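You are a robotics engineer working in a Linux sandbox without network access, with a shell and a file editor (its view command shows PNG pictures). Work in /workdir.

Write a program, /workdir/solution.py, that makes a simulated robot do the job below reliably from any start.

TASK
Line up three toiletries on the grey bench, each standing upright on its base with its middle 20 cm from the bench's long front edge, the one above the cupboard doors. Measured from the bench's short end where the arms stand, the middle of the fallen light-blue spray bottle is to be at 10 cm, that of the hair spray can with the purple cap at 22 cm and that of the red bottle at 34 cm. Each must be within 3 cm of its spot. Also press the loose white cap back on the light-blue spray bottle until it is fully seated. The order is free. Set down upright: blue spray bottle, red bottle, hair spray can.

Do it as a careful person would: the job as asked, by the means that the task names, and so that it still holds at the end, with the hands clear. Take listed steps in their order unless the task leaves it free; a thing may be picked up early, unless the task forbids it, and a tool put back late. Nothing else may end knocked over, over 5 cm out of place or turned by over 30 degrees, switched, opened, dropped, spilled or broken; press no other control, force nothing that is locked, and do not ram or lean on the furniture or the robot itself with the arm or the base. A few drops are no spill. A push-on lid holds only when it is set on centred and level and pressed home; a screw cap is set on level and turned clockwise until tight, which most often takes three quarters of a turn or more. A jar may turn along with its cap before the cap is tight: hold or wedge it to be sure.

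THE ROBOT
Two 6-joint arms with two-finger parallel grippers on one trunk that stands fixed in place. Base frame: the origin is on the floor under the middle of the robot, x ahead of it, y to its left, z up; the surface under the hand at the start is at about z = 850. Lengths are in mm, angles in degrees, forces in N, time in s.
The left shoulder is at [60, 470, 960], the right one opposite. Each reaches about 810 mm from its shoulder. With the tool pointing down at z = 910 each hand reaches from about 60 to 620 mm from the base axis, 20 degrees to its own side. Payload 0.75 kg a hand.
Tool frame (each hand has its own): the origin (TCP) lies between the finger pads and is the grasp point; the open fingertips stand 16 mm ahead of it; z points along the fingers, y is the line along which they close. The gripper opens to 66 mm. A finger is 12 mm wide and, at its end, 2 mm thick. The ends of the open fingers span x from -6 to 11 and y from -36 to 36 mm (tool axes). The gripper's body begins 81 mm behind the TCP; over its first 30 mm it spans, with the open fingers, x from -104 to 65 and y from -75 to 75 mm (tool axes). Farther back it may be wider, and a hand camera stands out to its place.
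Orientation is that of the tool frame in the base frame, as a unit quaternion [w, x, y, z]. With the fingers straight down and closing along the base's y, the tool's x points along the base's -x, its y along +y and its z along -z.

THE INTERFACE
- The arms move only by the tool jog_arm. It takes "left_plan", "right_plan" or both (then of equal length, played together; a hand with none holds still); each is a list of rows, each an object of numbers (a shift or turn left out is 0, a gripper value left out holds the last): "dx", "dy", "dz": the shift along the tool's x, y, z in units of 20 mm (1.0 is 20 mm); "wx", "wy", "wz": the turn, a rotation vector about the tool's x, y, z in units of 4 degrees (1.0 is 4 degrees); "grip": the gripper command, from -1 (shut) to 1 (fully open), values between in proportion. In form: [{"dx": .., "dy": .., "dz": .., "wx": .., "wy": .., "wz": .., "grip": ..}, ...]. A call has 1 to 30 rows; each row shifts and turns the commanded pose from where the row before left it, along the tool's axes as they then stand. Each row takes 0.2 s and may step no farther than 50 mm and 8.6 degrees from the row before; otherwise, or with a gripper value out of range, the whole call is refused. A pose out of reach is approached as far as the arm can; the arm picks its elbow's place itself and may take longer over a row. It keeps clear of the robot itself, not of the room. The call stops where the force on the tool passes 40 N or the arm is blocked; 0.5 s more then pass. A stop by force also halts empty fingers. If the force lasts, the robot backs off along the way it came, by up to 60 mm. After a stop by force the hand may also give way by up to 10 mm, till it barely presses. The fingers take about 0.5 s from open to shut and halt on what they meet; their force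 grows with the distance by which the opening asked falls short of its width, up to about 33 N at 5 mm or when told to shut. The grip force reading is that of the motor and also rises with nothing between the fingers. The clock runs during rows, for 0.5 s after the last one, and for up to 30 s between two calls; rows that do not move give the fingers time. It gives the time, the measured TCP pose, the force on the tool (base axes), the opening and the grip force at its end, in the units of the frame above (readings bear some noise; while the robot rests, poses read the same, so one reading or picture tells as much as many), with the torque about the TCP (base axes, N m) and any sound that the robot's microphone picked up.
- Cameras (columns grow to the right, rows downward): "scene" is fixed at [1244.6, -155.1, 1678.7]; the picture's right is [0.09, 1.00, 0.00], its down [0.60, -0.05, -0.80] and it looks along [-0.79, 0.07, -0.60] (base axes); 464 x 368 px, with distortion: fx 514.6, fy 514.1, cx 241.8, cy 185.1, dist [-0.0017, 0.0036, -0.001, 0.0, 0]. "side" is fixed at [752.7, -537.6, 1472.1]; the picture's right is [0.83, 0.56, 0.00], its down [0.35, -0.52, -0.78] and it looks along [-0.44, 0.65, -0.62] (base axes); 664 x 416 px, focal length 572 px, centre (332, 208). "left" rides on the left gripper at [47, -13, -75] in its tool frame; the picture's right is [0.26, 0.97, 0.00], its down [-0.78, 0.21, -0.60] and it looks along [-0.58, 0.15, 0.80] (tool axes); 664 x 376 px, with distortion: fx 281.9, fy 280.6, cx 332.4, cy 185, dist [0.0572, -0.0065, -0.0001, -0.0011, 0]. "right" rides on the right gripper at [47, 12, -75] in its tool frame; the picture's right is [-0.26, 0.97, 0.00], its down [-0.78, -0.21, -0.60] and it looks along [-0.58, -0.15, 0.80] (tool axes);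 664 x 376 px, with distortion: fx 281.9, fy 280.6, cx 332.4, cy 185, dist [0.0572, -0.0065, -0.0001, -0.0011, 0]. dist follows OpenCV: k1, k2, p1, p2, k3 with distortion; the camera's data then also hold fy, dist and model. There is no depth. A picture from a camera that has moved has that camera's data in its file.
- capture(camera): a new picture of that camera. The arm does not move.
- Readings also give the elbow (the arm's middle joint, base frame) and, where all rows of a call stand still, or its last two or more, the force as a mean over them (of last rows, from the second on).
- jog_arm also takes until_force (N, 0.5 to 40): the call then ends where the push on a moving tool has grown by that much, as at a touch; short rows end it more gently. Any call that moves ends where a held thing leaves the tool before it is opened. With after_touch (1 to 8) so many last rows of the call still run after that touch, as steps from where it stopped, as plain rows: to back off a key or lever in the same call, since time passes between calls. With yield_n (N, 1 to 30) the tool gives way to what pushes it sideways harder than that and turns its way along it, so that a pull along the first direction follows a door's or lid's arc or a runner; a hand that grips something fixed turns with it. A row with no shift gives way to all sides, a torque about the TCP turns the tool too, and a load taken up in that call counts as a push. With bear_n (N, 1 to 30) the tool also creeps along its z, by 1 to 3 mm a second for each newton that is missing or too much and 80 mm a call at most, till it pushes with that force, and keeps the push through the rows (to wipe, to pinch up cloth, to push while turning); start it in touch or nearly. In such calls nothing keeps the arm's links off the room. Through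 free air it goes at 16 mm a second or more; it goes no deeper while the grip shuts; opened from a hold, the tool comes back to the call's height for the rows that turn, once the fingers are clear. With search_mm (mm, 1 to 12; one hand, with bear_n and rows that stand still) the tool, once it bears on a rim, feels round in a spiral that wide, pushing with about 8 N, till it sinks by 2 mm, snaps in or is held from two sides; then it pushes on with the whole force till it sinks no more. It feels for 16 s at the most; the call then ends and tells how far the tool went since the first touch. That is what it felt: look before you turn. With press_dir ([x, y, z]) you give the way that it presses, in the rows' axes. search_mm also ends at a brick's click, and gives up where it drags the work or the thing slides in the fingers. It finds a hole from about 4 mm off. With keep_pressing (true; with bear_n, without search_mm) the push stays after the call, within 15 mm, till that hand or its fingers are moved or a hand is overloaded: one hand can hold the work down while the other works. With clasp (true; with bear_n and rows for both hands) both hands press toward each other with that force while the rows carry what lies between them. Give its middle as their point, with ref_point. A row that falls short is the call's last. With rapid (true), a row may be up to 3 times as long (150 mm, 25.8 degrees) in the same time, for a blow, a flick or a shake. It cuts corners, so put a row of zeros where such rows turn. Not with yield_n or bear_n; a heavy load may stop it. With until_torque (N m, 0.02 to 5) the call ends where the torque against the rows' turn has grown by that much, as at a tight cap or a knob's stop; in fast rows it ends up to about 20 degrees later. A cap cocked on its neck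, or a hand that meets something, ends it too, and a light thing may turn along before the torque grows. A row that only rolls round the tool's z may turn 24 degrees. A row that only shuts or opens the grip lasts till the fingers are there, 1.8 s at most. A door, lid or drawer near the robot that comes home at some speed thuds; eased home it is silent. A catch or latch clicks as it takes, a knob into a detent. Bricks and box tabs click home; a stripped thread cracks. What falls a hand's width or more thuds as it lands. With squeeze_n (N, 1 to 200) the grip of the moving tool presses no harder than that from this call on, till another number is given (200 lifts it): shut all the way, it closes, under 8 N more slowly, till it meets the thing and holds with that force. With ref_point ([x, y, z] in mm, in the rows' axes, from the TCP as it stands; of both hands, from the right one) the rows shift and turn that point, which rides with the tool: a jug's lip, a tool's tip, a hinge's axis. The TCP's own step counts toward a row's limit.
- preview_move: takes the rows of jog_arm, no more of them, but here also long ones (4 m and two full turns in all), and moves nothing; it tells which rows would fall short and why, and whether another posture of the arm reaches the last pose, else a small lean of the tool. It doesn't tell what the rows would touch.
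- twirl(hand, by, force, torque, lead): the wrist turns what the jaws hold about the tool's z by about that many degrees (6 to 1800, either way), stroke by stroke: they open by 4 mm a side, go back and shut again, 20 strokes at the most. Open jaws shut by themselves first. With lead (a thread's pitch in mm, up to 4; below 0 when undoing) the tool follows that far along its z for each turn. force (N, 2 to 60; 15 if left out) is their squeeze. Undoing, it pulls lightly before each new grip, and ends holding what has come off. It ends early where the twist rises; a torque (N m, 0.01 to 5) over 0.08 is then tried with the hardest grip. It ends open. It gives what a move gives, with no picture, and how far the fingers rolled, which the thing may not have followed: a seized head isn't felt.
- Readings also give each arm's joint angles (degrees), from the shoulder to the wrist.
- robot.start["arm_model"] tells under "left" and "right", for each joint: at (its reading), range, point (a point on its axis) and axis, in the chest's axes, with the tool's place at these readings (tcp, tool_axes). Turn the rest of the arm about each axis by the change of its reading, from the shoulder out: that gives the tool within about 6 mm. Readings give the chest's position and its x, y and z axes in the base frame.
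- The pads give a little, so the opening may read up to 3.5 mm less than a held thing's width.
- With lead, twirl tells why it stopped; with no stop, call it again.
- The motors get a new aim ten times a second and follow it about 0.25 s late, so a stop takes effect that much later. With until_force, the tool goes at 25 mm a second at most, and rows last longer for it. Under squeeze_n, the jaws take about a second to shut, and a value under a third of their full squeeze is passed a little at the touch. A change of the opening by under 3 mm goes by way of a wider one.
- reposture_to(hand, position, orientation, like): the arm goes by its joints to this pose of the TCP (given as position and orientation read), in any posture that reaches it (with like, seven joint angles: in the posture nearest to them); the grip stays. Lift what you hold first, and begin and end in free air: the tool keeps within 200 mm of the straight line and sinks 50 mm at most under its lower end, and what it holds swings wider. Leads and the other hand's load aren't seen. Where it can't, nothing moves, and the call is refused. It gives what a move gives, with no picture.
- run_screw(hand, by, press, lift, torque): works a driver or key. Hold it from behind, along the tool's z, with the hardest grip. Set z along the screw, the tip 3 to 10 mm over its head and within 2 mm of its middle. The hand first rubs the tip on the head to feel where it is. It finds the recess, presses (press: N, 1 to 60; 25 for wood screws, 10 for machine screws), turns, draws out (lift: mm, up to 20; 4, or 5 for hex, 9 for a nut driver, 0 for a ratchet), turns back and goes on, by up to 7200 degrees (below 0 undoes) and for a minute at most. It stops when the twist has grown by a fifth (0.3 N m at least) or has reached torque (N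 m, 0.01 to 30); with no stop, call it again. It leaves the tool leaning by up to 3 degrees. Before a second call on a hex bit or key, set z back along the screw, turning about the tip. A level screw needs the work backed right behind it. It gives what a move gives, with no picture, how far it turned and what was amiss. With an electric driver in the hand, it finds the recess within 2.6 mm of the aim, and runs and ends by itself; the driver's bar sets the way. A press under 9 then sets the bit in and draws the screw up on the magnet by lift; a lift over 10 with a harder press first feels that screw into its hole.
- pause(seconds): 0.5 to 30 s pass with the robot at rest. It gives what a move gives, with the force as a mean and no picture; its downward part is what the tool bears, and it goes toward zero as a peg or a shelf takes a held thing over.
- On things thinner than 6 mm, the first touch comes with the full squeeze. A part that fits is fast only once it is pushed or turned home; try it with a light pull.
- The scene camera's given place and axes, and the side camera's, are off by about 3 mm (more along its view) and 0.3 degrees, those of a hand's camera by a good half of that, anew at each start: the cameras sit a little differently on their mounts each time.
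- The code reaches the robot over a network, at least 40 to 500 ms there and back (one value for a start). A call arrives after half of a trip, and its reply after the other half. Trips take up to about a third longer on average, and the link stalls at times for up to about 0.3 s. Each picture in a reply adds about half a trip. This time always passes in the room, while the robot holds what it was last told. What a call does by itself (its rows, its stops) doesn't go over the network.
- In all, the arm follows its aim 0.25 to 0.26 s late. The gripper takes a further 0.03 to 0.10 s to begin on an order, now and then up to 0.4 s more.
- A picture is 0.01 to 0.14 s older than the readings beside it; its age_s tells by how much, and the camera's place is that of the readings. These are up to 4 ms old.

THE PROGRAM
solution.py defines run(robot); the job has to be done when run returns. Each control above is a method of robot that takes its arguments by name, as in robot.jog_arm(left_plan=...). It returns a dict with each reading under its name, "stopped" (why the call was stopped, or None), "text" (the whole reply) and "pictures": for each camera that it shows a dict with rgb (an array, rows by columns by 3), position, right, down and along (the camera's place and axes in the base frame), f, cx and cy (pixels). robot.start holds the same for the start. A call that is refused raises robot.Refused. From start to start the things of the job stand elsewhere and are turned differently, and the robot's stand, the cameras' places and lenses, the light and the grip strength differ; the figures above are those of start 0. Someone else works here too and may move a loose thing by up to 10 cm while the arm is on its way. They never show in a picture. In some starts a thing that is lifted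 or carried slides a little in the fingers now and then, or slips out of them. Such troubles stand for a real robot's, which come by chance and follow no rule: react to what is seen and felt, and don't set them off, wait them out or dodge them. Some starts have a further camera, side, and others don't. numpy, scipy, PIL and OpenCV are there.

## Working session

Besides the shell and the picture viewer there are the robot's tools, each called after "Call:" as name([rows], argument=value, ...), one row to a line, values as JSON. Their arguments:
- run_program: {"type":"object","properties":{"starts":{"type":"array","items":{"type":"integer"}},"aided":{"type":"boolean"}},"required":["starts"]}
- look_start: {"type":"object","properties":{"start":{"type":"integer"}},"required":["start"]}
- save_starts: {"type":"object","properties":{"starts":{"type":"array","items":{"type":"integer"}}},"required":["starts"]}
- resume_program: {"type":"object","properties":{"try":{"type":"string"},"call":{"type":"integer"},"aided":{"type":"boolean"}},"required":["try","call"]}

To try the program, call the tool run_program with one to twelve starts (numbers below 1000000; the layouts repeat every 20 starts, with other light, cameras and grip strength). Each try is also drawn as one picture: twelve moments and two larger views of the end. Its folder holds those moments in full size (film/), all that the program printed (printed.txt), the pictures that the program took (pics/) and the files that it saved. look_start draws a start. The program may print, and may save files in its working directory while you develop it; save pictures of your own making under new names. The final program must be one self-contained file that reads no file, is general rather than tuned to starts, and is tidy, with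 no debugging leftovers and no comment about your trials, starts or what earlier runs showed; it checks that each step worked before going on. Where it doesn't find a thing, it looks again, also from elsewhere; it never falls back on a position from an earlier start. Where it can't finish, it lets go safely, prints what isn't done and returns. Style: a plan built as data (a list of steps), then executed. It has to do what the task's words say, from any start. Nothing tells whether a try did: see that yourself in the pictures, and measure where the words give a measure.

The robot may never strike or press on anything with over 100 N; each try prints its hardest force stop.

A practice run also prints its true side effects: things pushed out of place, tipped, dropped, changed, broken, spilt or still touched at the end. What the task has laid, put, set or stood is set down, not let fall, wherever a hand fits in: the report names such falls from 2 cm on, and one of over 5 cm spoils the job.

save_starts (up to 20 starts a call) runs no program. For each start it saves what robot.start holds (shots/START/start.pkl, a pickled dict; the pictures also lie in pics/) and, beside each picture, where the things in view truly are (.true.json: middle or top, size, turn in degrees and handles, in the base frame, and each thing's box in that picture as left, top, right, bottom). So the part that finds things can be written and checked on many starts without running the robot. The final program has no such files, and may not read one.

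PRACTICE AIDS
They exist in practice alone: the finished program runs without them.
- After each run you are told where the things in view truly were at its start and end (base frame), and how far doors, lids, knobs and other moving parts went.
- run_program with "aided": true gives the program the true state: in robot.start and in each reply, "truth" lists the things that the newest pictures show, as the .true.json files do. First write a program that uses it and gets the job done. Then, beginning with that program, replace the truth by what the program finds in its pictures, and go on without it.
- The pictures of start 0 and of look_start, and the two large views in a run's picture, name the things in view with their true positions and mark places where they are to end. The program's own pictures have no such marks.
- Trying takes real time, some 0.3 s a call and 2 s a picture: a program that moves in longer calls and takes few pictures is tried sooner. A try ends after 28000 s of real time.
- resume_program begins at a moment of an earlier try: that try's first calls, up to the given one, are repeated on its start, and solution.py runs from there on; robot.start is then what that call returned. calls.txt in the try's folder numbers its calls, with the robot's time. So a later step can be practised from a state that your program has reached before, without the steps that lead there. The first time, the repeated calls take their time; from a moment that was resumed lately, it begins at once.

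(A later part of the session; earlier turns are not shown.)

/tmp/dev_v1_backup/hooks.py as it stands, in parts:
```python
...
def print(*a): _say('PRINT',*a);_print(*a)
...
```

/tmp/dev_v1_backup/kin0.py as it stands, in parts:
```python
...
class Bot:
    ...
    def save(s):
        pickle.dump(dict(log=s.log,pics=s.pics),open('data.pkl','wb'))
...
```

Call:
run_program(starts=[500,501,502,503,504,505,506,507,508,509], aided=false)

```text
start 500: the program ran to its end; ended at 283 s after 188 calls; force stops 0; side effects: none; picture: runs/021_start500/film.png
truly, at the start (base frame, mm): face mist bottle middle [421.0, -120.0, 872.0], turned 90.0 degrees; bench front top [1050.0, -48.0, 850.0], turned 90.0 degrees; hair oil bottle middle [464.0, 33.0, 932.0], turned -176.0 degrees; hair spray can middle [303.0, -13.0, 927.0], turned 37.0 degrees; lid middle [303.0, -13.0, 994.0], turned 37.0 degrees; hair oil flip lid middle [464.0, 33.0, 1020.0], turned to -0.0 degrees (shut 0.0, open 150.0); spray bottle trigger middle [371.0, -454.0, 1075.0], turned to -0.0 degrees (shut 0.0, open 20.0); spray cap middle [380.0, -200.0, 874.0], turned 90.0 degrees; bottle cap middle [362.0, -242.0, 865.0], turned 166.0 degrees; hair gel bottle middle [349.0, -294.0, 864.0], turned 166.0 degrees; spray bottle middle [335.0, -460.0, 985.0], turned -170.0 degrees; face mist spray button middle [514.0, -120.0, 872.0], slid to -0.0 (shut 0.0, open 5.0); rinsing beaker middle [500.0, -490.0, 900.0], turned 90.0 degrees; toothbrush middle [417.0, -593.0, 1218.0], turned 34.0 degrees; toothbrush mug middle [395.0, -605.0, 1170.0], turned -170.0 degrees; hand cream bottle middle [627.0, -332.0, 864.0], turned -122.0 degrees
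truly, at the end (base frame, mm): face mist bottle middle [372.0, -120.0, 931.0], turned 98.0 degrees; hair oil bottle middle [613.0, -122.0, 932.0], turned -171.0 degrees; hair spray can middle [494.0, -125.0, 927.0], turned 73.0 degrees; spray cap middle [372.0, -120.0, 1017.0], turned 140.0 degrees; spray bottle trigger middle [371.0, -454.0, 1075.0], turned to -0.0 degrees (shut 0.0, open 20.0); lid middle [494.0, -125.0, 994.0], turned 73.0 degrees; bottle cap middle [362.0, -242.0, 865.0], turned 166.0 degrees; hair gel bottle middle [349.0, -294.0, 864.0], turned 166.0 degrees; spray bottle middle [335.0, -460.0, 985.0], turned -170.0 degrees; hair oil flip lid middle [613.0, -122.0, 1020.0], turned to -0.0 degrees (shut 0.0, open 150.0); toothbrush middle [417.0, -593.0, 1218.0], turned 34.0 degrees; toothbrush mug middle [395.0, -605.0, 1170.0], turned -170.0 degrees; toothbrush middle [374.0, -619.0, 1218.0], turned -146.0 degrees; rinsing beaker middle [500.0, -490.0, 900.0], turned 90.0 degrees; lid middle [640.0, -480.0, 1051.0], turned -175.0 degrees
truly, parts that move: hair oil flip lid turns from 0 (shut) to 150 (open) degrees: -0 at the start, -0 to -0 on the way, -0 at the end; spray bottle trigger turns from 0 (shut) to 20 (open) degrees: -0 at the start, -0 to -0 on the way, -0 at the end; face mist spray button slides from 0 (shut) to 5 (open) mm: -0 at the start, -0 to -0 on the way, -0 at the end
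Done.

start 501: the program ran to its end; ended at 328 s after 181 calls; force stops 0; side effects: none; picture: runs/021_start501/film.png
truly, at the start (base frame, mm): face mist bottle middle [421.0, -120.0, 872.0], turned 90.0 degrees; bench front top [1050.0, -48.0, 850.0], turned 90.0 degrees; hair oil bottle middle [525.0, 28.0, 932.0], turned 96.0 degrees; hair spray can middle [338.0, -32.0, 927.0], turned 53.0 degrees; lid middle [338.0, -32.0, 994.0], turned 53.0 degrees; spray bottle trigger middle [371.0, -453.0, 1075.0], turned to -0.0 degrees (shut 0.0, open 20.0); hair gel bottle middle [349.0, -294.0, 864.0], turned 166.0 degrees; spray cap middle [380.0, -200.0, 874.0], turned 90.0 degrees; bottle cap middle [362.0, -242.0, 865.0], turned 166.0 degrees; spray bottle middle [335.0, -460.0, 985.0], turned -170.0 degrees; hair oil flip lid middle [525.0, 28.0, 1020.0], turned to -0.0 degrees (shut 0.0, open 150.0); face mist spray button middle [514.0, -120.0, 872.0], slid to -0.0 (shut 0.0, open 5.0); rinsing beaker middle [500.0, -490.0, 900.0], turned 90.0 degrees; toothbrush mug middle [395.0, -605.0, 1170.0], turned -170.0 degrees; hand cream bottle middle [627.0, -332.0, 864.0], turned -122.0 degrees; toothbrush middle [417.0, -593.0, 1218.0], turned 34.0 degrees
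truly, at the end (base frame, mm): face mist bottle middle [371.0, -117.0, 931.0], turned 72.0 degrees; hair oil bottle middle [611.0, -118.0, 932.0], turned 6.0 degrees; hair spray can middle [493.0, -120.0, 927.0], turned 84.0 degrees; spray cap middle [371.0, -117.0, 1017.0], turned -172.0 degrees; spray bottle trigger middle [371.0, -453.0, 1075.0], turned to -0.0 degrees (shut 0.0, open 20.0); lid middle [493.0, -120.0, 994.0], turned 84.0 degrees; bottle cap middle [362.0, -242.0, 865.0], turned 166.0 degrees; hair gel bottle middle [349.0, -294.0, 864.0], turned 166.0 degrees; spray bottle middle [335.0, -460.0, 985.0], turned -170.0 degrees; hair oil flip lid middle [611.0, -118.0, 1020.0], turned to -0.0 degrees (shut 0.0, open 150.0); toothbrush middle [417.0, -593.0, 1218.0], turned 34.0 degrees; toothbrush mug middle [395.0, -605.0, 1170.0], turned -170.0 degrees; toothbrush middle [375.0, -619.0, 1218.0], turned -146.0 degrees; rinsing beaker middle [500.0, -490.0, 900.0], turned 90.0 degrees; lid middle [640.0, -480.0, 1051.0], turned -175.0 degrees; hand cream bottle middle [627.0, -332.0, 864.0], turned -122.0 degrees
truly, parts that move: spray bottle trigger turns from 0 (shut) to 20 (open) degrees: -0 at the start, -0 to -0 on the way, -0 at the end; hair oil flip lid turns from 0 (shut) to 150 (open) degrees: -0 at the start, -0 to -0 on the way, -0 at the end; face mist spray button slides from 0 (shut) to 5 (open) mm: -0 at the start, -0 to -0 on the way, -0 at the end
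Setback: the blue spray bottle has been moved
Done.

start 502: the program ran to its end; ended at 267 s after 179 calls; force stops 0; side effects: none; picture: runs/021_start502/film.png
truly, at the start (base frame, mm): face mist bottle middle [421.0, -120.0, 872.0], turned 90.0 degrees; bench front top [1050.0, -48.0, 850.0], turned 90.0 degrees; hair oil bottle middle [487.0, -8.0, 932.0], turned 40.0 degrees; hair spray can middle [340.0, -29.0, 927.0], turned -101.0 degrees; lid middle [340.0, -29.0, 994.0], turned -101.0 degrees; spray cap middle [380.0, -200.0, 874.0], turned 90.0 degrees; bottle cap middle [362.0, -242.0, 865.0], turned 166.0 degrees; hair gel bottle middle [349.0, -294.0, 864.0], turned 166.0 degrees; hair oil flip lid middle [487.0, -8.0, 1020.0], turned to -0.0 degrees (shut 0.0, open 150.0); spray bottle trigger middle [371.0, -454.0, 1075.0], turned to -0.0 degrees (shut 0.0, open 20.0); spray bottle middle [335.0, -460.0, 985.0], turned -170.0 degrees; face mist spray button middle [514.0, -120.0, 872.0], slid to -0.0 (shut 0.0, open 5.0); rinsing beaker middle [500.0, -490.0, 900.0], turned 90.0 degrees; hand cream bottle middle [627.0, -332.0, 864.0], turned -122.0 degrees; lid middle [640.0, -480.0, 1051.0], turned -175.0 degrees; toothbrush mug middle [395.0, -605.0, 1170.0], turned -170.0 degrees
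truly, at the end (base frame, mm): face mist bottle middle [373.0, -124.0, 931.0], turned 125.0 degrees; hair oil bottle middle [614.0, -122.0, 932.0], turned 17.0 degrees; hair spray can middle [493.0, -124.0, 927.0], turned -84.0 degrees; spray cap middle [373.0, -124.0, 1017.0], turned 42.0 degrees; spray bottle trigger middle [371.0, -454.0, 1075.0], turned to -0.0 degrees (shut 0.0, open 20.0); lid middle [493.0, -124.0, 994.0], turned -84.0 degrees; bottle cap middle [362.0, -242.0, 865.0], turned 166.0 degrees; hair gel bottle middle [349.0, -294.0, 864.0], turned 166.0 degrees; spray bottle middle [335.0, -460.0, 985.0], turned -170.0 degrees; hair oil flip lid middle [614.0, -123.0, 1020.0], turned to -0.0 degrees (shut 0.0, open 150.0); toothbrush mug middle [395.0, -605.0, 1170.0], turned -170.0 degrees; rinsing beaker middle [500.0, -490.0, 900.0], turned 90.0 degrees; lid middle [640.0, -480.0, 1051.0], turned -175.0 degrees; hand cream bottle middle [627.0, -332.0, 864.0], turned -122.0 degrees
truly, parts that move: hair oil flip lid turns from 0 (shut) to 150 (open) degrees: -0 at the start, -0 to -0 on the way, -0 at the end; spray bottle trigger turns from 0 (shut) to 20 (open) degrees: -0 at the start, -0 to -0 on the way, -0 at the end; face mist spray button slides from 0 (shut) to 5 (open) mm: -0 at the start, -0 to -0 on the way, -0 at the end; right bench cupboard door turns from 0 (shut) to 108 (open) degrees: 0 at the start, 0 to 0 on the way, 0 at the end
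Done.

start 503: the simulator could not run this start; take another

start 504: the program ran to its end; ended at 334 s after 179 calls; force stops 0; side effects: none; picture: runs/021_start504/film.png
truly, at the start (base frame, mm): face mist bottle middle [421.0, -70.0, 872.0], turned 90.0 degrees; hair oil bottle middle [559.0, 84.0, 932.0], turned 85.0 degrees; hair spray can middle [338.0, 4.0, 927.0], turned 154.0 degrees; lid middle [338.0, 4.0, 994.0], turned 154.0 degrees; spray cap middle [380.0, -150.0, 874.0], turned 90.0 degrees; bottle cap middle [362.0, -192.0, 865.0], turned 166.0 degrees; hair gel bottle middle [349.0, -244.0, 864.0], turned 166.0 degrees; spray bottle trigger middle [371.0, -404.0, 1075.0], turned to -0.0 degrees (shut 0.0, open 20.0); spray bottle middle [335.0, -410.0, 985.0], turned -170.0 degrees; hair oil flip lid middle [559.0, 84.0, 1020.0], turned to -0.0 degrees (shut 0.0, open 150.0); face mist spray button middle [514.0, -70.0, 872.0], slid to -0.0 (shut 0.0, open 5.0); rinsing beaker middle [500.0, -440.0, 900.0], turned 90.0 degrees; hand cream bottle middle [627.0, -282.0, 864.0], turned -122.0 degrees; lid middle [640.0, -430.0, 1051.0], turned -175.0 degrees; sponge middle [350.0, -550.0, 866.0]; bottle cap middle [675.0, -312.0, 865.0], turned -122.0 degrees
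truly, at the end (base frame, mm): face mist bottle middle [373.0, -74.0, 931.0], turned 124.0 degrees; bench front top [1050.0, 2.0, 850.0], turned 90.0 degrees; hair oil bottle middle [612.0, -73.0, 932.0], turned 140.0 degrees; hair spray can middle [491.0, -70.0, 927.0], turned 147.0 degrees; spray bottle trigger middle [371.0, -404.0, 1075.0], turned to -0.0 degrees (shut 0.0, open 20.0); spray cap middle [373.0, -74.0, 1017.0], turned -126.0 degrees; spray bottle middle [335.0, -410.0, 985.0], turned -170.0 degrees; hair gel bottle middle [349.0, -244.0, 864.0], turned 166.0 degrees; lid middle [491.0, -70.0, 994.0], turned 147.0 degrees; bottle cap middle [362.0, -192.0, 865.0], turned 166.0 degrees; hair oil flip lid middle [612.0, -73.0, 1020.0], turned to -0.0 degrees (shut 0.0, open 150.0); rinsing beaker middle [500.0, -440.0, 900.0], turned 90.0 degrees; lid middle [640.0, -430.0, 1051.0], turned -175.0 degrees; sponge middle [350.0, -550.0, 866.0]; hand cream bottle middle [627.0, -282.0, 864.0], turned -122.0 degrees
truly, parts that move: spray bottle trigger turns from 0 (shut) to 20 (open) degrees: -0 at the start, -0 to -0 on the way, -0 at the end; hair oil flip lid turns from 0 (shut) to 150 (open) degrees: -0 at the start, -0 to -0 on the way, -0 at the end; face mist spray button slides from 0 (shut) to 5 (open) mm: -0 at the start, -0 to -0 on the way, -0 at the end
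Done.

start 505: the program ran to its end; ended at 319 s after 221 calls; force stops 0; side effects: none; picture: runs/021_start505/film.png
truly, at the start (base frame, mm): face mist bottle middle [471.0, -70.0, 872.0], turned 90.0 degrees; hair oil bottle middle [520.0, 66.0, 932.0], turned -93.0 degrees; hair spray can middle [381.0, 90.0, 927.0], turned -106.0 degrees; lid middle [381.0, 90.0, 994.0], turned -106.0 degrees; spray cap middle [430.0, -150.0, 874.0], turned 90.0 degrees; bottle cap middle [412.0, -192.0, 865.0], turned 166.0 degrees; spray bottle trigger middle [421.0, -404.0, 1075.0], turned to -0.0 degrees (shut 0.0, open 20.0); hair gel bottle middle [399.0, -244.0, 864.0], turned 166.0 degrees; hair oil flip lid middle [520.0, 66.0, 1020.0], turned to -0.0 degrees (shut 0.0, open 150.0); spray bottle middle [385.0, -410.0, 985.0], turned -170.0 degrees; face mist spray button middle [564.0, -70.0, 872.0], slid to -0.0 (shut 0.0, open 5.0); rinsing beaker middle [550.0, -440.0, 900.0], turned 90.0 degrees; toothbrush mug middle [445.0, -555.0, 1170.0], turned -170.0 degrees; toothbrush middle [467.0, -543.0, 1218.0], turned 34.0 degrees; toothbrush middle [424.0, -569.0, 1218.0], turned -146.0 degrees; sponge middle [400.0, -550.0, 866.0]
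truly, at the end (base frame, mm): face mist bottle middle [422.0, -66.0, 931.0], turned 48.0 degrees; hair oil bottle middle [666.0, -65.0, 932.0], turned -160.0 degrees; hair spray can middle [542.0, -70.0, 927.0], turned -81.0 degrees; spray bottle trigger middle [421.0, -404.0, 1075.0], turned to -0.0 degrees (shut 0.0, open 20.0); spray cap middle [422.0, -66.0, 1017.0], turned 146.0 degrees; spray bottle middle [385.0, -410.0, 985.0], turned -170.0 degrees; hair gel bottle middle [399.0, -244.0, 864.0], turned 166.0 degrees; bottle cap middle [412.0, -192.0, 865.0], turned 166.0 degrees; lid middle [542.0, -70.0, 994.0], turned -81.0 degrees; toothbrush middle [467.0, -543.0, 1218.0], turned 34.0 degrees; toothbrush mug middle [445.0, -555.0, 1170.0], turned -170.0 degrees; toothbrush middle [424.0, -569.0, 1218.0], turned -146.0 degrees; rinsing beaker middle [550.0, -440.0, 900.0], turned 90.0 degrees; hair oil flip lid middle [666.0, -65.0, 1020.0], turned to -0.0 degrees (shut 0.0, open 150.0); sponge middle [400.0, -550.0, 866.0]; lid middle [690.0, -430.0, 1051.0], turned -175.0 degrees
truly, parts that move: spray bottle trigger turns from 0 (shut) to 20 (open) degrees: -0 at the start, -0 to -0 on the way, -0 at the end; hair oil flip lid turns from 0 (shut) to 150 (open) degrees: -0 at the start, -0 to -0 on the way, -0 at the end; face mist spray button slides from 0 (shut) to 5 (open) mm: -0 at the start, -0 to -0 on the way, -0 at the end
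Setback: the red bottle has slid in the fingers
Done.

start 506: the program ran to its end; ended at 449 s after 278 calls; force stops 0; side effects: none; picture: runs/021_start506/film.png
truly, at the start (base frame, mm): face mist bottle middle [471.0, -70.0, 872.0], turned 90.0 degrees; bench front top [1100.0, 2.0, 850.0], turned 90.0 degrees; hair oil bottle middle [519.0, 7.0, 932.0], turned 173.0 degrees; hair spray can middle [409.0, 8.0, 927.0], turned 180.0 degrees; lid middle [409.0, 8.0, 994.0], turned 180.0 degrees; hair oil flip lid middle [519.0, 7.0, 1020.0], turned to -0.0 degrees (shut 0.0, open 150.0); spray cap middle [430.0, -150.0, 874.0], turned 90.0 degrees; bottle cap middle [412.0, -192.0, 865.0], turned 166.0 degrees; spray bottle trigger middle [421.0, -404.0, 1075.0], turned to -0.0 degrees (shut 0.0, open 20.0); hair gel bottle middle [399.0, -244.0, 864.0], turned 166.0 degrees; spray bottle middle [385.0, -410.0, 985.0], turned -170.0 degrees; face mist spray button middle [564.0, -70.0, 872.0], slid to -0.0 (shut 0.0, open 5.0); toothbrush mug middle [445.0, -555.0, 1170.0], turned -170.0 degrees; toothbrush middle [467.0, -543.0, 1218.0], turned 34.0 degrees; rinsing beaker middle [550.0, -440.0, 900.0], turned 90.0 degrees; toothbrush middle [424.0, -569.0, 1218.0], turned -146.0 degrees
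truly, at the end (base frame, mm): face mist bottle middle [417.0, -72.0, 931.0], turned 58.0 degrees; hair oil bottle middle [658.0, -68.0, 932.0], turned 173.0 degrees; hair spray can middle [536.0, -66.0, 927.0], turned -180.0 degrees; spray bottle trigger middle [421.0, -404.0, 1075.0], turned to -0.0 degrees (shut 0.0, open 20.0); spray cap middle [417.0, -72.0, 1017.0], turned 104.0 degrees; spray bottle middle [385.0, -410.0, 985.0], turned -170.0 degrees; hair gel bottle middle [399.0, -244.0, 864.0], turned 166.0 degrees; bottle cap middle [412.0, -192.0, 865.0], turned 166.0 degrees; lid middle [536.0, -66.0, 994.0], turned -180.0 degrees; toothbrush middle [467.0, -543.0, 1218.0], turned 34.0 degrees; toothbrush mug middle [445.0, -555.0, 1170.0], turned -170.0 degrees; toothbrush middle [424.0, -569.0, 1218.0], turned -146.0 degrees; hair oil flip lid middle [658.0, -68.0, 1020.0], turned to -0.0 degrees (shut 0.0, open 150.0); rinsing beaker middle [550.0, -440.0, 900.0], turned 90.0 degrees; sponge middle [400.0, -550.0, 866.0]
truly, parts that move: hair oil flip lid turns from 0 (shut) to 150 (open) degrees: -0 at the start, -0 to -0 on the way, -0 at the end; spray bottle trigger turns from 0 (shut) to 20 (open) degrees: -0 at the start, -0 to -0 on the way, -0 at the end; face mist spray button slides from 0 (shut) to 5 (open) mm: -0 at the start, -0 to -0 on the way, -0 at the end
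Setback: the hair spray can has slid in the fingers
Done.

start 507: the program ran to its end; ended at 294 s after 181 calls; force stops 0; side effects: none; picture: runs/021_start507/film.png
truly, at the start (base frame, mm): face mist bottle middle [421.0, -120.0, 872.0], turned 90.0 degrees; bench front top [1050.0, -48.0, 850.0], turned 90.0 degrees; hair oil bottle middle [606.0, 20.0, 932.0], turned 28.0 degrees; hair spray can middle [367.0, 47.0, 927.0], turned -58.0 degrees; lid middle [367.0, 47.0, 994.0], turned -58.0 degrees; spray cap middle [380.0, -200.0, 874.0], turned 90.0 degrees; bottle cap middle [362.0, -242.0, 865.0], turned 166.0 degrees; hair gel bottle middle [349.0, -294.0, 864.0], turned 166.0 degrees; spray bottle trigger middle [371.0, -453.0, 1075.0], turned to -0.0 degrees (shut 0.0, open 20.0); spray bottle middle [335.0, -460.0, 985.0], turned -170.0 degrees; face mist spray button middle [514.0, -120.0, 872.0], slid to -0.0 (shut 0.0, open 5.0); hair oil flip lid middle [606.0, 20.0, 1020.0], turned to -0.0 degrees (shut 0.0, open 150.0); rinsing beaker middle [500.0, -490.0, 900.0], turned 90.0 degrees; hand cream bottle middle [627.0, -332.0, 864.0], turned -122.0 degrees; toothbrush middle [417.0, -593.0, 1218.0], turned 34.0 degrees; toothbrush mug middle [395.0, -605.0, 1170.0], turned -170.0 degrees
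truly, at the end (base frame, mm): face mist bottle middle [370.0, -116.0, 931.0], turned 50.0 degrees; hair oil bottle middle [613.0, -118.0, 932.0], turned -2.0 degrees; hair spray can middle [494.0, -122.0, 927.0], turned -40.0 degrees; spray cap middle [370.0, -116.0, 1017.0], turned 158.0 degrees; spray bottle trigger middle [371.0, -453.0, 1075.0], turned to -0.0 degrees (shut 0.0, open 20.0); lid middle [494.0, -122.0, 994.0], turned -40.0 degrees; bottle cap middle [362.0, -242.0, 865.0], turned 166.0 degrees; hair gel bottle middle [349.0, -294.0, 864.0], turned 166.0 degrees; spray bottle middle [335.0, -460.0, 985.0], turned -170.0 degrees; hair oil flip lid middle [613.0, -118.0, 1020.0], turned to -0.0 degrees (shut 0.0, open 150.0); toothbrush middle [417.0, -593.0, 1218.0], turned 34.0 degrees; toothbrush mug middle [395.0, -605.0, 1170.0], turned -170.0 degrees; toothbrush middle [375.0, -619.0, 1218.0], turned -146.0 degrees; rinsing beaker middle [500.0, -490.0, 900.0], turned 90.0 degrees; lid middle [640.0, -480.0, 1051.0], turned -175.0 degrees; hand cream bottle middle [627.0, -332.0, 864.0], turned -122.0 degrees
truly, parts that move: spray bottle trigger turns from 0 (shut) to 20 (open) degrees: -0 at the start, -0 to -0 on the way, -0 at the end; face mist spray button slides from 0 (shut) to 5 (open) mm: -0 at the start, -0 to -0 on the way, -0 at the end; hair oil flip lid turns from 0 (shut) to 150 (open) degrees: -0 at the start, -0 to -0 on the way, -0 at the end
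Done.

start 508: the program ran to its end; ended at 387 s after 256 calls; force stops 0; side effects: none; picture: runs/021_start508/film.png
truly, at the start (base frame, mm): face mist bottle middle [421.0, -70.0, 872.0], turned 90.0 degrees; bench front top [1050.0, 2.0, 850.0], turned 90.0 degrees; hair oil bottle middle [602.0, 50.0, 932.0], turned 53.0 degrees; hair spray can middle [376.0, 0.0, 927.0], turned 72.0 degrees; lid middle [376.0, 0.0, 994.0], turned 72.0 degrees; spray bottle trigger middle [371.0, -404.0, 1075.0], turned to -0.0 degrees (shut 0.0, open 20.0); hair gel bottle middle [349.0, -244.0, 864.0], turned 166.0 degrees; spray cap middle [380.0, -150.0, 874.0], turned 90.0 degrees; bottle cap middle [362.0, -192.0, 865.0], turned 166.0 degrees; spray bottle middle [335.0, -410.0, 985.0], turned -170.0 degrees; face mist spray button middle [514.0, -70.0, 872.0], slid to -0.0 (shut 0.0, open 5.0); rinsing beaker middle [500.0, -440.0, 900.0], turned 90.0 degrees; hair oil flip lid middle [602.0, 50.0, 1020.0], turned to -0.0 degrees (shut 0.0, open 150.0); toothbrush mug middle [395.0, -555.0, 1170.0], turned -170.0 degrees; toothbrush middle [417.0, -543.0, 1218.0], turned 34.0 degrees; lid middle [640.0, -430.0, 1051.0], turned -175.0 degrees
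truly, at the end (base frame, mm): face mist bottle middle [373.0, -71.0, 931.0], turned 85.0 degrees; hair oil bottle middle [616.0, -68.0, 932.0], turned 4.0 degrees; hair spray can middle [492.0, -74.0, 927.0], turned 71.0 degrees; spray bottle trigger middle [371.0, -404.0, 1075.0], turned to -0.0 degrees (shut 0.0, open 20.0); spray cap middle [373.0, -71.0, 1017.0], turned 28.0 degrees; spray bottle middle [335.0, -410.0, 985.0], turned -170.0 degrees; lid middle [492.0, -74.0, 994.0], turned 71.0 degrees; hair gel bottle middle [349.0, -244.0, 864.0], turned 166.0 degrees; bottle cap middle [362.0, -192.0, 865.0], turned 166.0 degrees; toothbrush middle [417.0, -543.0, 1218.0], turned 34.0 degrees; toothbrush mug middle [395.0, -555.0, 1170.0], turned -170.0 degrees; toothbrush middle [374.0, -569.0, 1218.0], turned -146.0 degrees; hair oil flip lid middle [616.0, -69.0, 1020.0], turned to -0.0 degrees (shut 0.0, open 150.0); rinsing beaker middle [500.0, -440.0, 900.0], turned 90.0 degrees; lid middle [640.0, -430.0, 1051.0], turned -175.0 degrees; sponge middle [350.0, -550.0, 866.0]
truly, parts that move: spray bottle trigger turns from 0 (shut) to 20 (open) degrees: -0 at the start, -0 to -0 on the way, -0 at the end; face mist spray button slides from 0 (shut) to 5 (open) mm: -0 at the start, -0 to -0 on the way, -0 at the end; hair oil flip lid turns from 0 (shut) to 150 (open) degrees: -0 at the start, -0 to -0 on the way, -0 at the end; right bench cupboard door turns from 0 (shut) to 108 (open) degrees: 0 at the start, 0 to 0 on the way, 0 at the end
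Setback: the blue spray bottle isn't in the fingers
Setback: the blue spray bottle isn't in the fingers
Done.

start 509: the program ran to its end; ended at 324 s after 214 calls; force stops 0; side effects: none; picture: runs/021_start509/film.png
truly, at the start (base frame, mm): face mist bottle middle [471.0, -70.0, 872.0], turned 90.0 degrees; bench front top [1100.0, 2.0, 850.0], turned 90.0 degrees; hair oil bottle middle [618.0, 70.0, 932.0], turned 126.0 degrees; hair spray can middle [421.0, 1.0, 927.0], turned 85.0 degrees; lid middle [421.0, 1.0, 994.0], turned 85.0 degrees; spray bottle trigger middle [421.0, -404.0, 1075.0], turned to -0.0 degrees (shut 0.0, open 20.0); spray bottle middle [385.0, -410.0, 985.0], turned -170.0 degrees; hair gel bottle middle [399.0, -244.0, 864.0], turned 166.0 degrees; bottle cap middle [412.0, -192.0, 865.0], turned 166.0 degrees; spray cap middle [430.0, -150.0, 874.0], turned 90.0 degrees; hair oil flip lid middle [618.0, 70.0, 1020.0], turned to -0.0 degrees (shut 0.0, open 150.0); toothbrush mug middle [445.0, -555.0, 1170.0], turned -170.0 degrees; toothbrush middle [467.0, -543.0, 1218.0], turned 34.0 degrees; rinsing beaker middle [550.0, -440.0, 900.0], turned 90.0 degrees; face mist spray button middle [564.0, -70.0, 872.0], slid to -0.0 (shut 0.0, open 5.0); toothbrush middle [424.0, -569.0, 1218.0], turned -146.0 degrees
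truly, at the end (base frame, mm): face mist bottle middle [419.0, -65.0, 931.0], turned 49.0 degrees; hair oil bottle middle [662.0, -64.0, 932.0], turned 19.0 degrees; hair spray can middle [542.0, -69.0, 927.0], turned 92.0 degrees; spray bottle trigger middle [421.0, -404.0, 1075.0], turned to -0.0 degrees (shut 0.0, open 20.0); spray cap middle [419.0, -65.0, 1017.0], turned 104.0 degrees; spray bottle middle [385.0, -410.0, 985.0], turned -170.0 degrees; hair gel bottle middle [399.0, -244.0, 864.0], turned 166.0 degrees; bottle cap middle [412.0, -192.0, 865.0], turned 166.0 degrees; lid middle [542.0, -69.0, 994.0], turned 92.0 degrees; toothbrush middle [467.0, -543.0, 1218.0], turned 34.0 degrees; toothbrush mug middle [445.0, -555.0, 1170.0], turned -170.0 degrees; toothbrush middle [424.0, -569.0, 1218.0], turned -146.0 degrees; hair oil flip lid middle [662.0, -65.0, 1020.0], turned to -0.0 degrees (shut 0.0, open 150.0); rinsing beaker middle [550.0, -440.0, 900.0], turned 90.0 degrees; sponge middle [400.0, -550.0, 866.0]
truly, parts that move: spray bottle trigger turns from 0 (shut) to 20 (open) degrees: -0 at the start, -0 to -0 on the way, -0 at the end; hair oil flip lid turns from 0 (shut) to 150 (open) degrees: -0 at the start, -0 to -0 on the way, -0 at the end; face mist spray button slides from 0 (shut) to 5 (open) mm: -0 at the start, -0 to -0 on the way, -0 at the end
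Done.
```

```bash
cd /workdir && d=runs/021_start508; awk '{printf "%s:%s:%s ", $1, $2, substr($4,1,3)}' $d/calls.txt | cut -c600-2900; echo; ls $d/pics | grep "scene.png" | tr '\n' ' '; python3 -c "
from PIL import Image, ImageDraw
import glob
fs=sorted(glob.glob('$d/pics/*_scene.png'))[12:32]
W,H=371,294
m=Image.new('RGB',(W*5,H*4))
for i,f in enumerate(fs):
    im=Image.open(f).convert('RGB').resize((W,H))
    ImageDraw.Draw(im).text((5,5),f.split('/')[-1][:3],fill=(255,255,0))
    m.paste(im,((i%5)*W,(i//5)*H))
m.save('/tmp/m508.png')
"
```

```text
8.7:jog 53:88.9:cap 54:95.0:jog 55:95.2:cap 56:96.7:jog 57:99.3:jog 58:100.2:rep 59:101.7:jog 60:102.8:jog 61:104.8:jog 62:108.0:jog 63:108.2:cap 64:108.5:cap 65:108.7:cap 66:109.0:cap 67:120.2:jog 68:120.4:cap 69:120.7:cap 70:120.9:cap 71:121.2:cap 72:123.1:jog 73:124.3:jog 74:124.5:cap 75:127.1:jog 76:128.2:jog 77:129.3:jog 78:130.3:jog 79:130.5:cap 80:132.8:jog 81:135.3:jog 82:136.6:jog 83:138.2:jog 84:138.4:cap 85:138.6:cap 86:139.0:cap 87:143.2:jog 88:143.3:cap 89:143.6:cap 90:143.8:cap 91:144.1:cap 92:160.5:jog 93:160.7:cap 94:160.9:cap 95:161.2:cap 96:161.5:cap 97:163.7:jog 98:163.9:cap 99:166.6:jog 100:166.8:cap 101:169.1:jog 102:170.8:jog 103:171.0:cap 104:171.2:cap 105:171.5:cap 106:175.1:jog 107:175.3:cap 108:175.6:cap 109:175.9:cap 110:177.8:jog 111:180.5:jog 112:181.3:rep 113:183.2:jog 114:184.5:jog 115:186.4:jog 116:190.4:jog 117:190.6:cap 118:190.9:cap 119:191.3:cap 120:191.5:cap 121:202.8:jog 122:203.0:cap 123:203.3:cap 124:203.5:cap 125:203.8:cap 126:206.1:jog 127:206.3:cap 128:209.1:jog 129:210.2:jog 130:210.4:cap 131:212.2:jog 132:214.3:jog 133:215.6:jog 134:217.2:jog 135:217.4:cap 136:217.7:cap 137:217.9:cap 138:222.3:jog 139:222.4:cap 140:222.7:cap 141:223.0:cap 142:223.2:cap 143:235.3:jog 144:235.5:cap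 145:235.7:cap 146:236.0:cap 147:236.3:cap 148:238.5:jog 149:238.7:cap 150:241.5:jog 151:242.5:jog 152:242.7:cap 153:244.5:jog 154:246.1:jog 155:246.3:cap 156:246.6:cap 157:246.8:cap 158:254.5:jog 159:255.6:jog 160:255.8:cap 161:256.0:cap 162:256.3:cap 163:258.8:jog 164:261.5:jog 165:262.4:rep 166:263.8:jog 167:264.9:jog 168:266.8:jog 169:273.6:jog 170:273.8:cap 171:274.1:cap 172:274.3:cap 173:274.6:cap 174:284.4:jog 175:284.6:cap 176:284.9:cap 177:285.1:cap 178:285.4:cap 179:287.3:jog 180:288.4:jog 181:289.5:jog 182:289.6:cap 183:292.1:jog 184:293.2:jog 185:294.2:jog 186:295.3:jog 187:295.5:cap 188:297.6:jog 189:299.3:jog 190:299.5:cap 191:304.4:jog 192:304.6:cap 193:304.8:cap 194:305.1:cap 195:305.4:cap 196:307.3:jog 197:308.8:jog 198:308.9:cap 199:311.6:jog 200:311.7:cap 201:313.3:jog 202:313.5:cap 203:317.1:jog 204:317.3:cap 205:320.8:jog 206:321.0:cap 207:324.1:jog 208:325.0:rep 209:326.3:jog 210:327.4:jog 211:329.2:jog 212:332.6:jog 213:332.8:cap 214:333.0:cap 215:333.3:cap 216:333.5:cap 217:343.5:jog 218:343.6:cap 219:343.9:cap 220:344

000_scene.png 001_scene.png 006_scene.png 012_scene.png 024_scene.png 029_scene.png 042_scene.png 048_scene.png 076_scene.png 082_scene.png 100_scene.png 104_scene.png 110_scene.png 121_scene.png 125_scene.png 136_scene.png 142_scene.png 156_scene.png 160_scene.png 166_scene.png 177_scene.png 182_scene.png 193_scene.png 198_scene.png 216_scene.png 238_scene.png 243_scene.png 262_scene.png 266_scene.png 279_scene.png 
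```

View /tmp/m508.png

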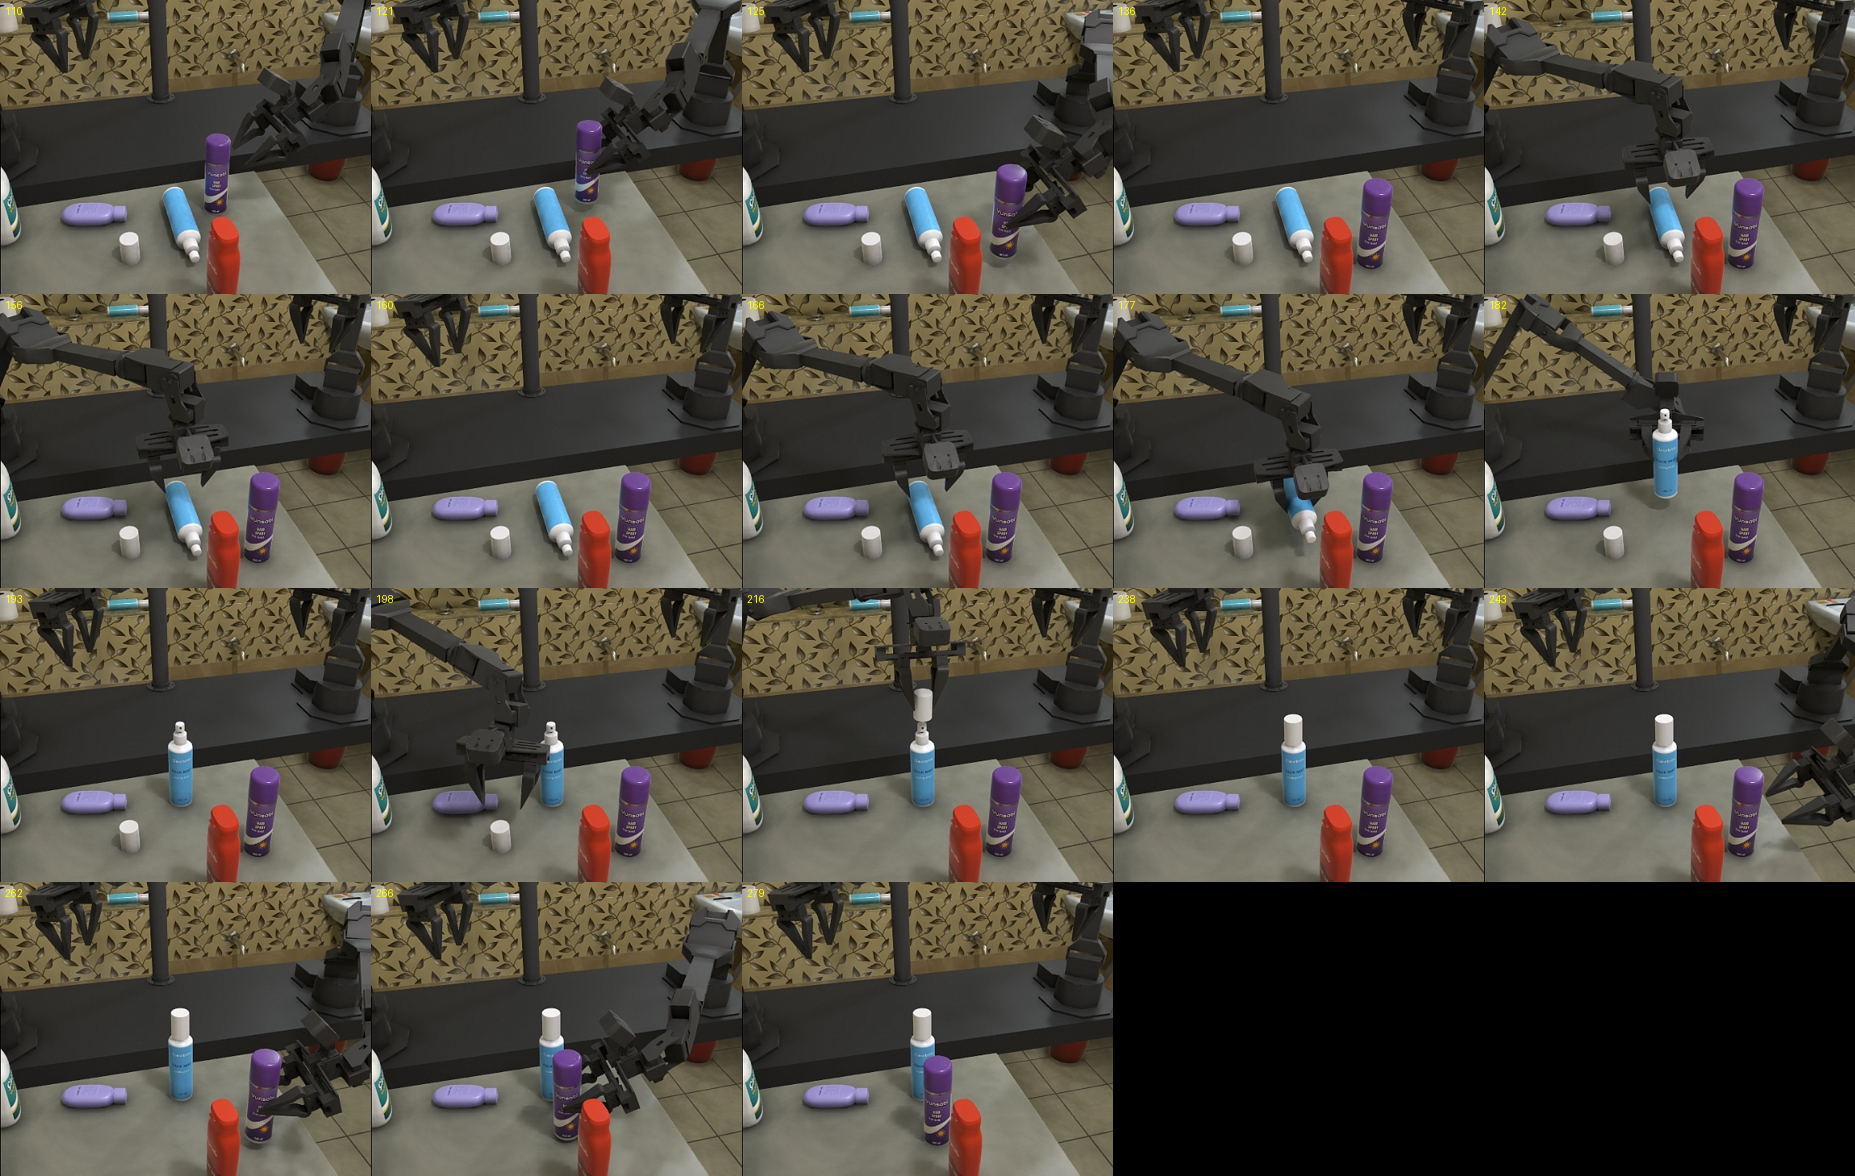

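```bash
cd /workdir && cmp solution.py dev/final_v2.py && echo same && wc -l solution.py && python3 -c "import ast;ast.parse(open('solution.py').read());print('ok')" && ls
```

```text
same
1754 solution.py
ok
dev
pics
runs
shots
solution.py
start0
```

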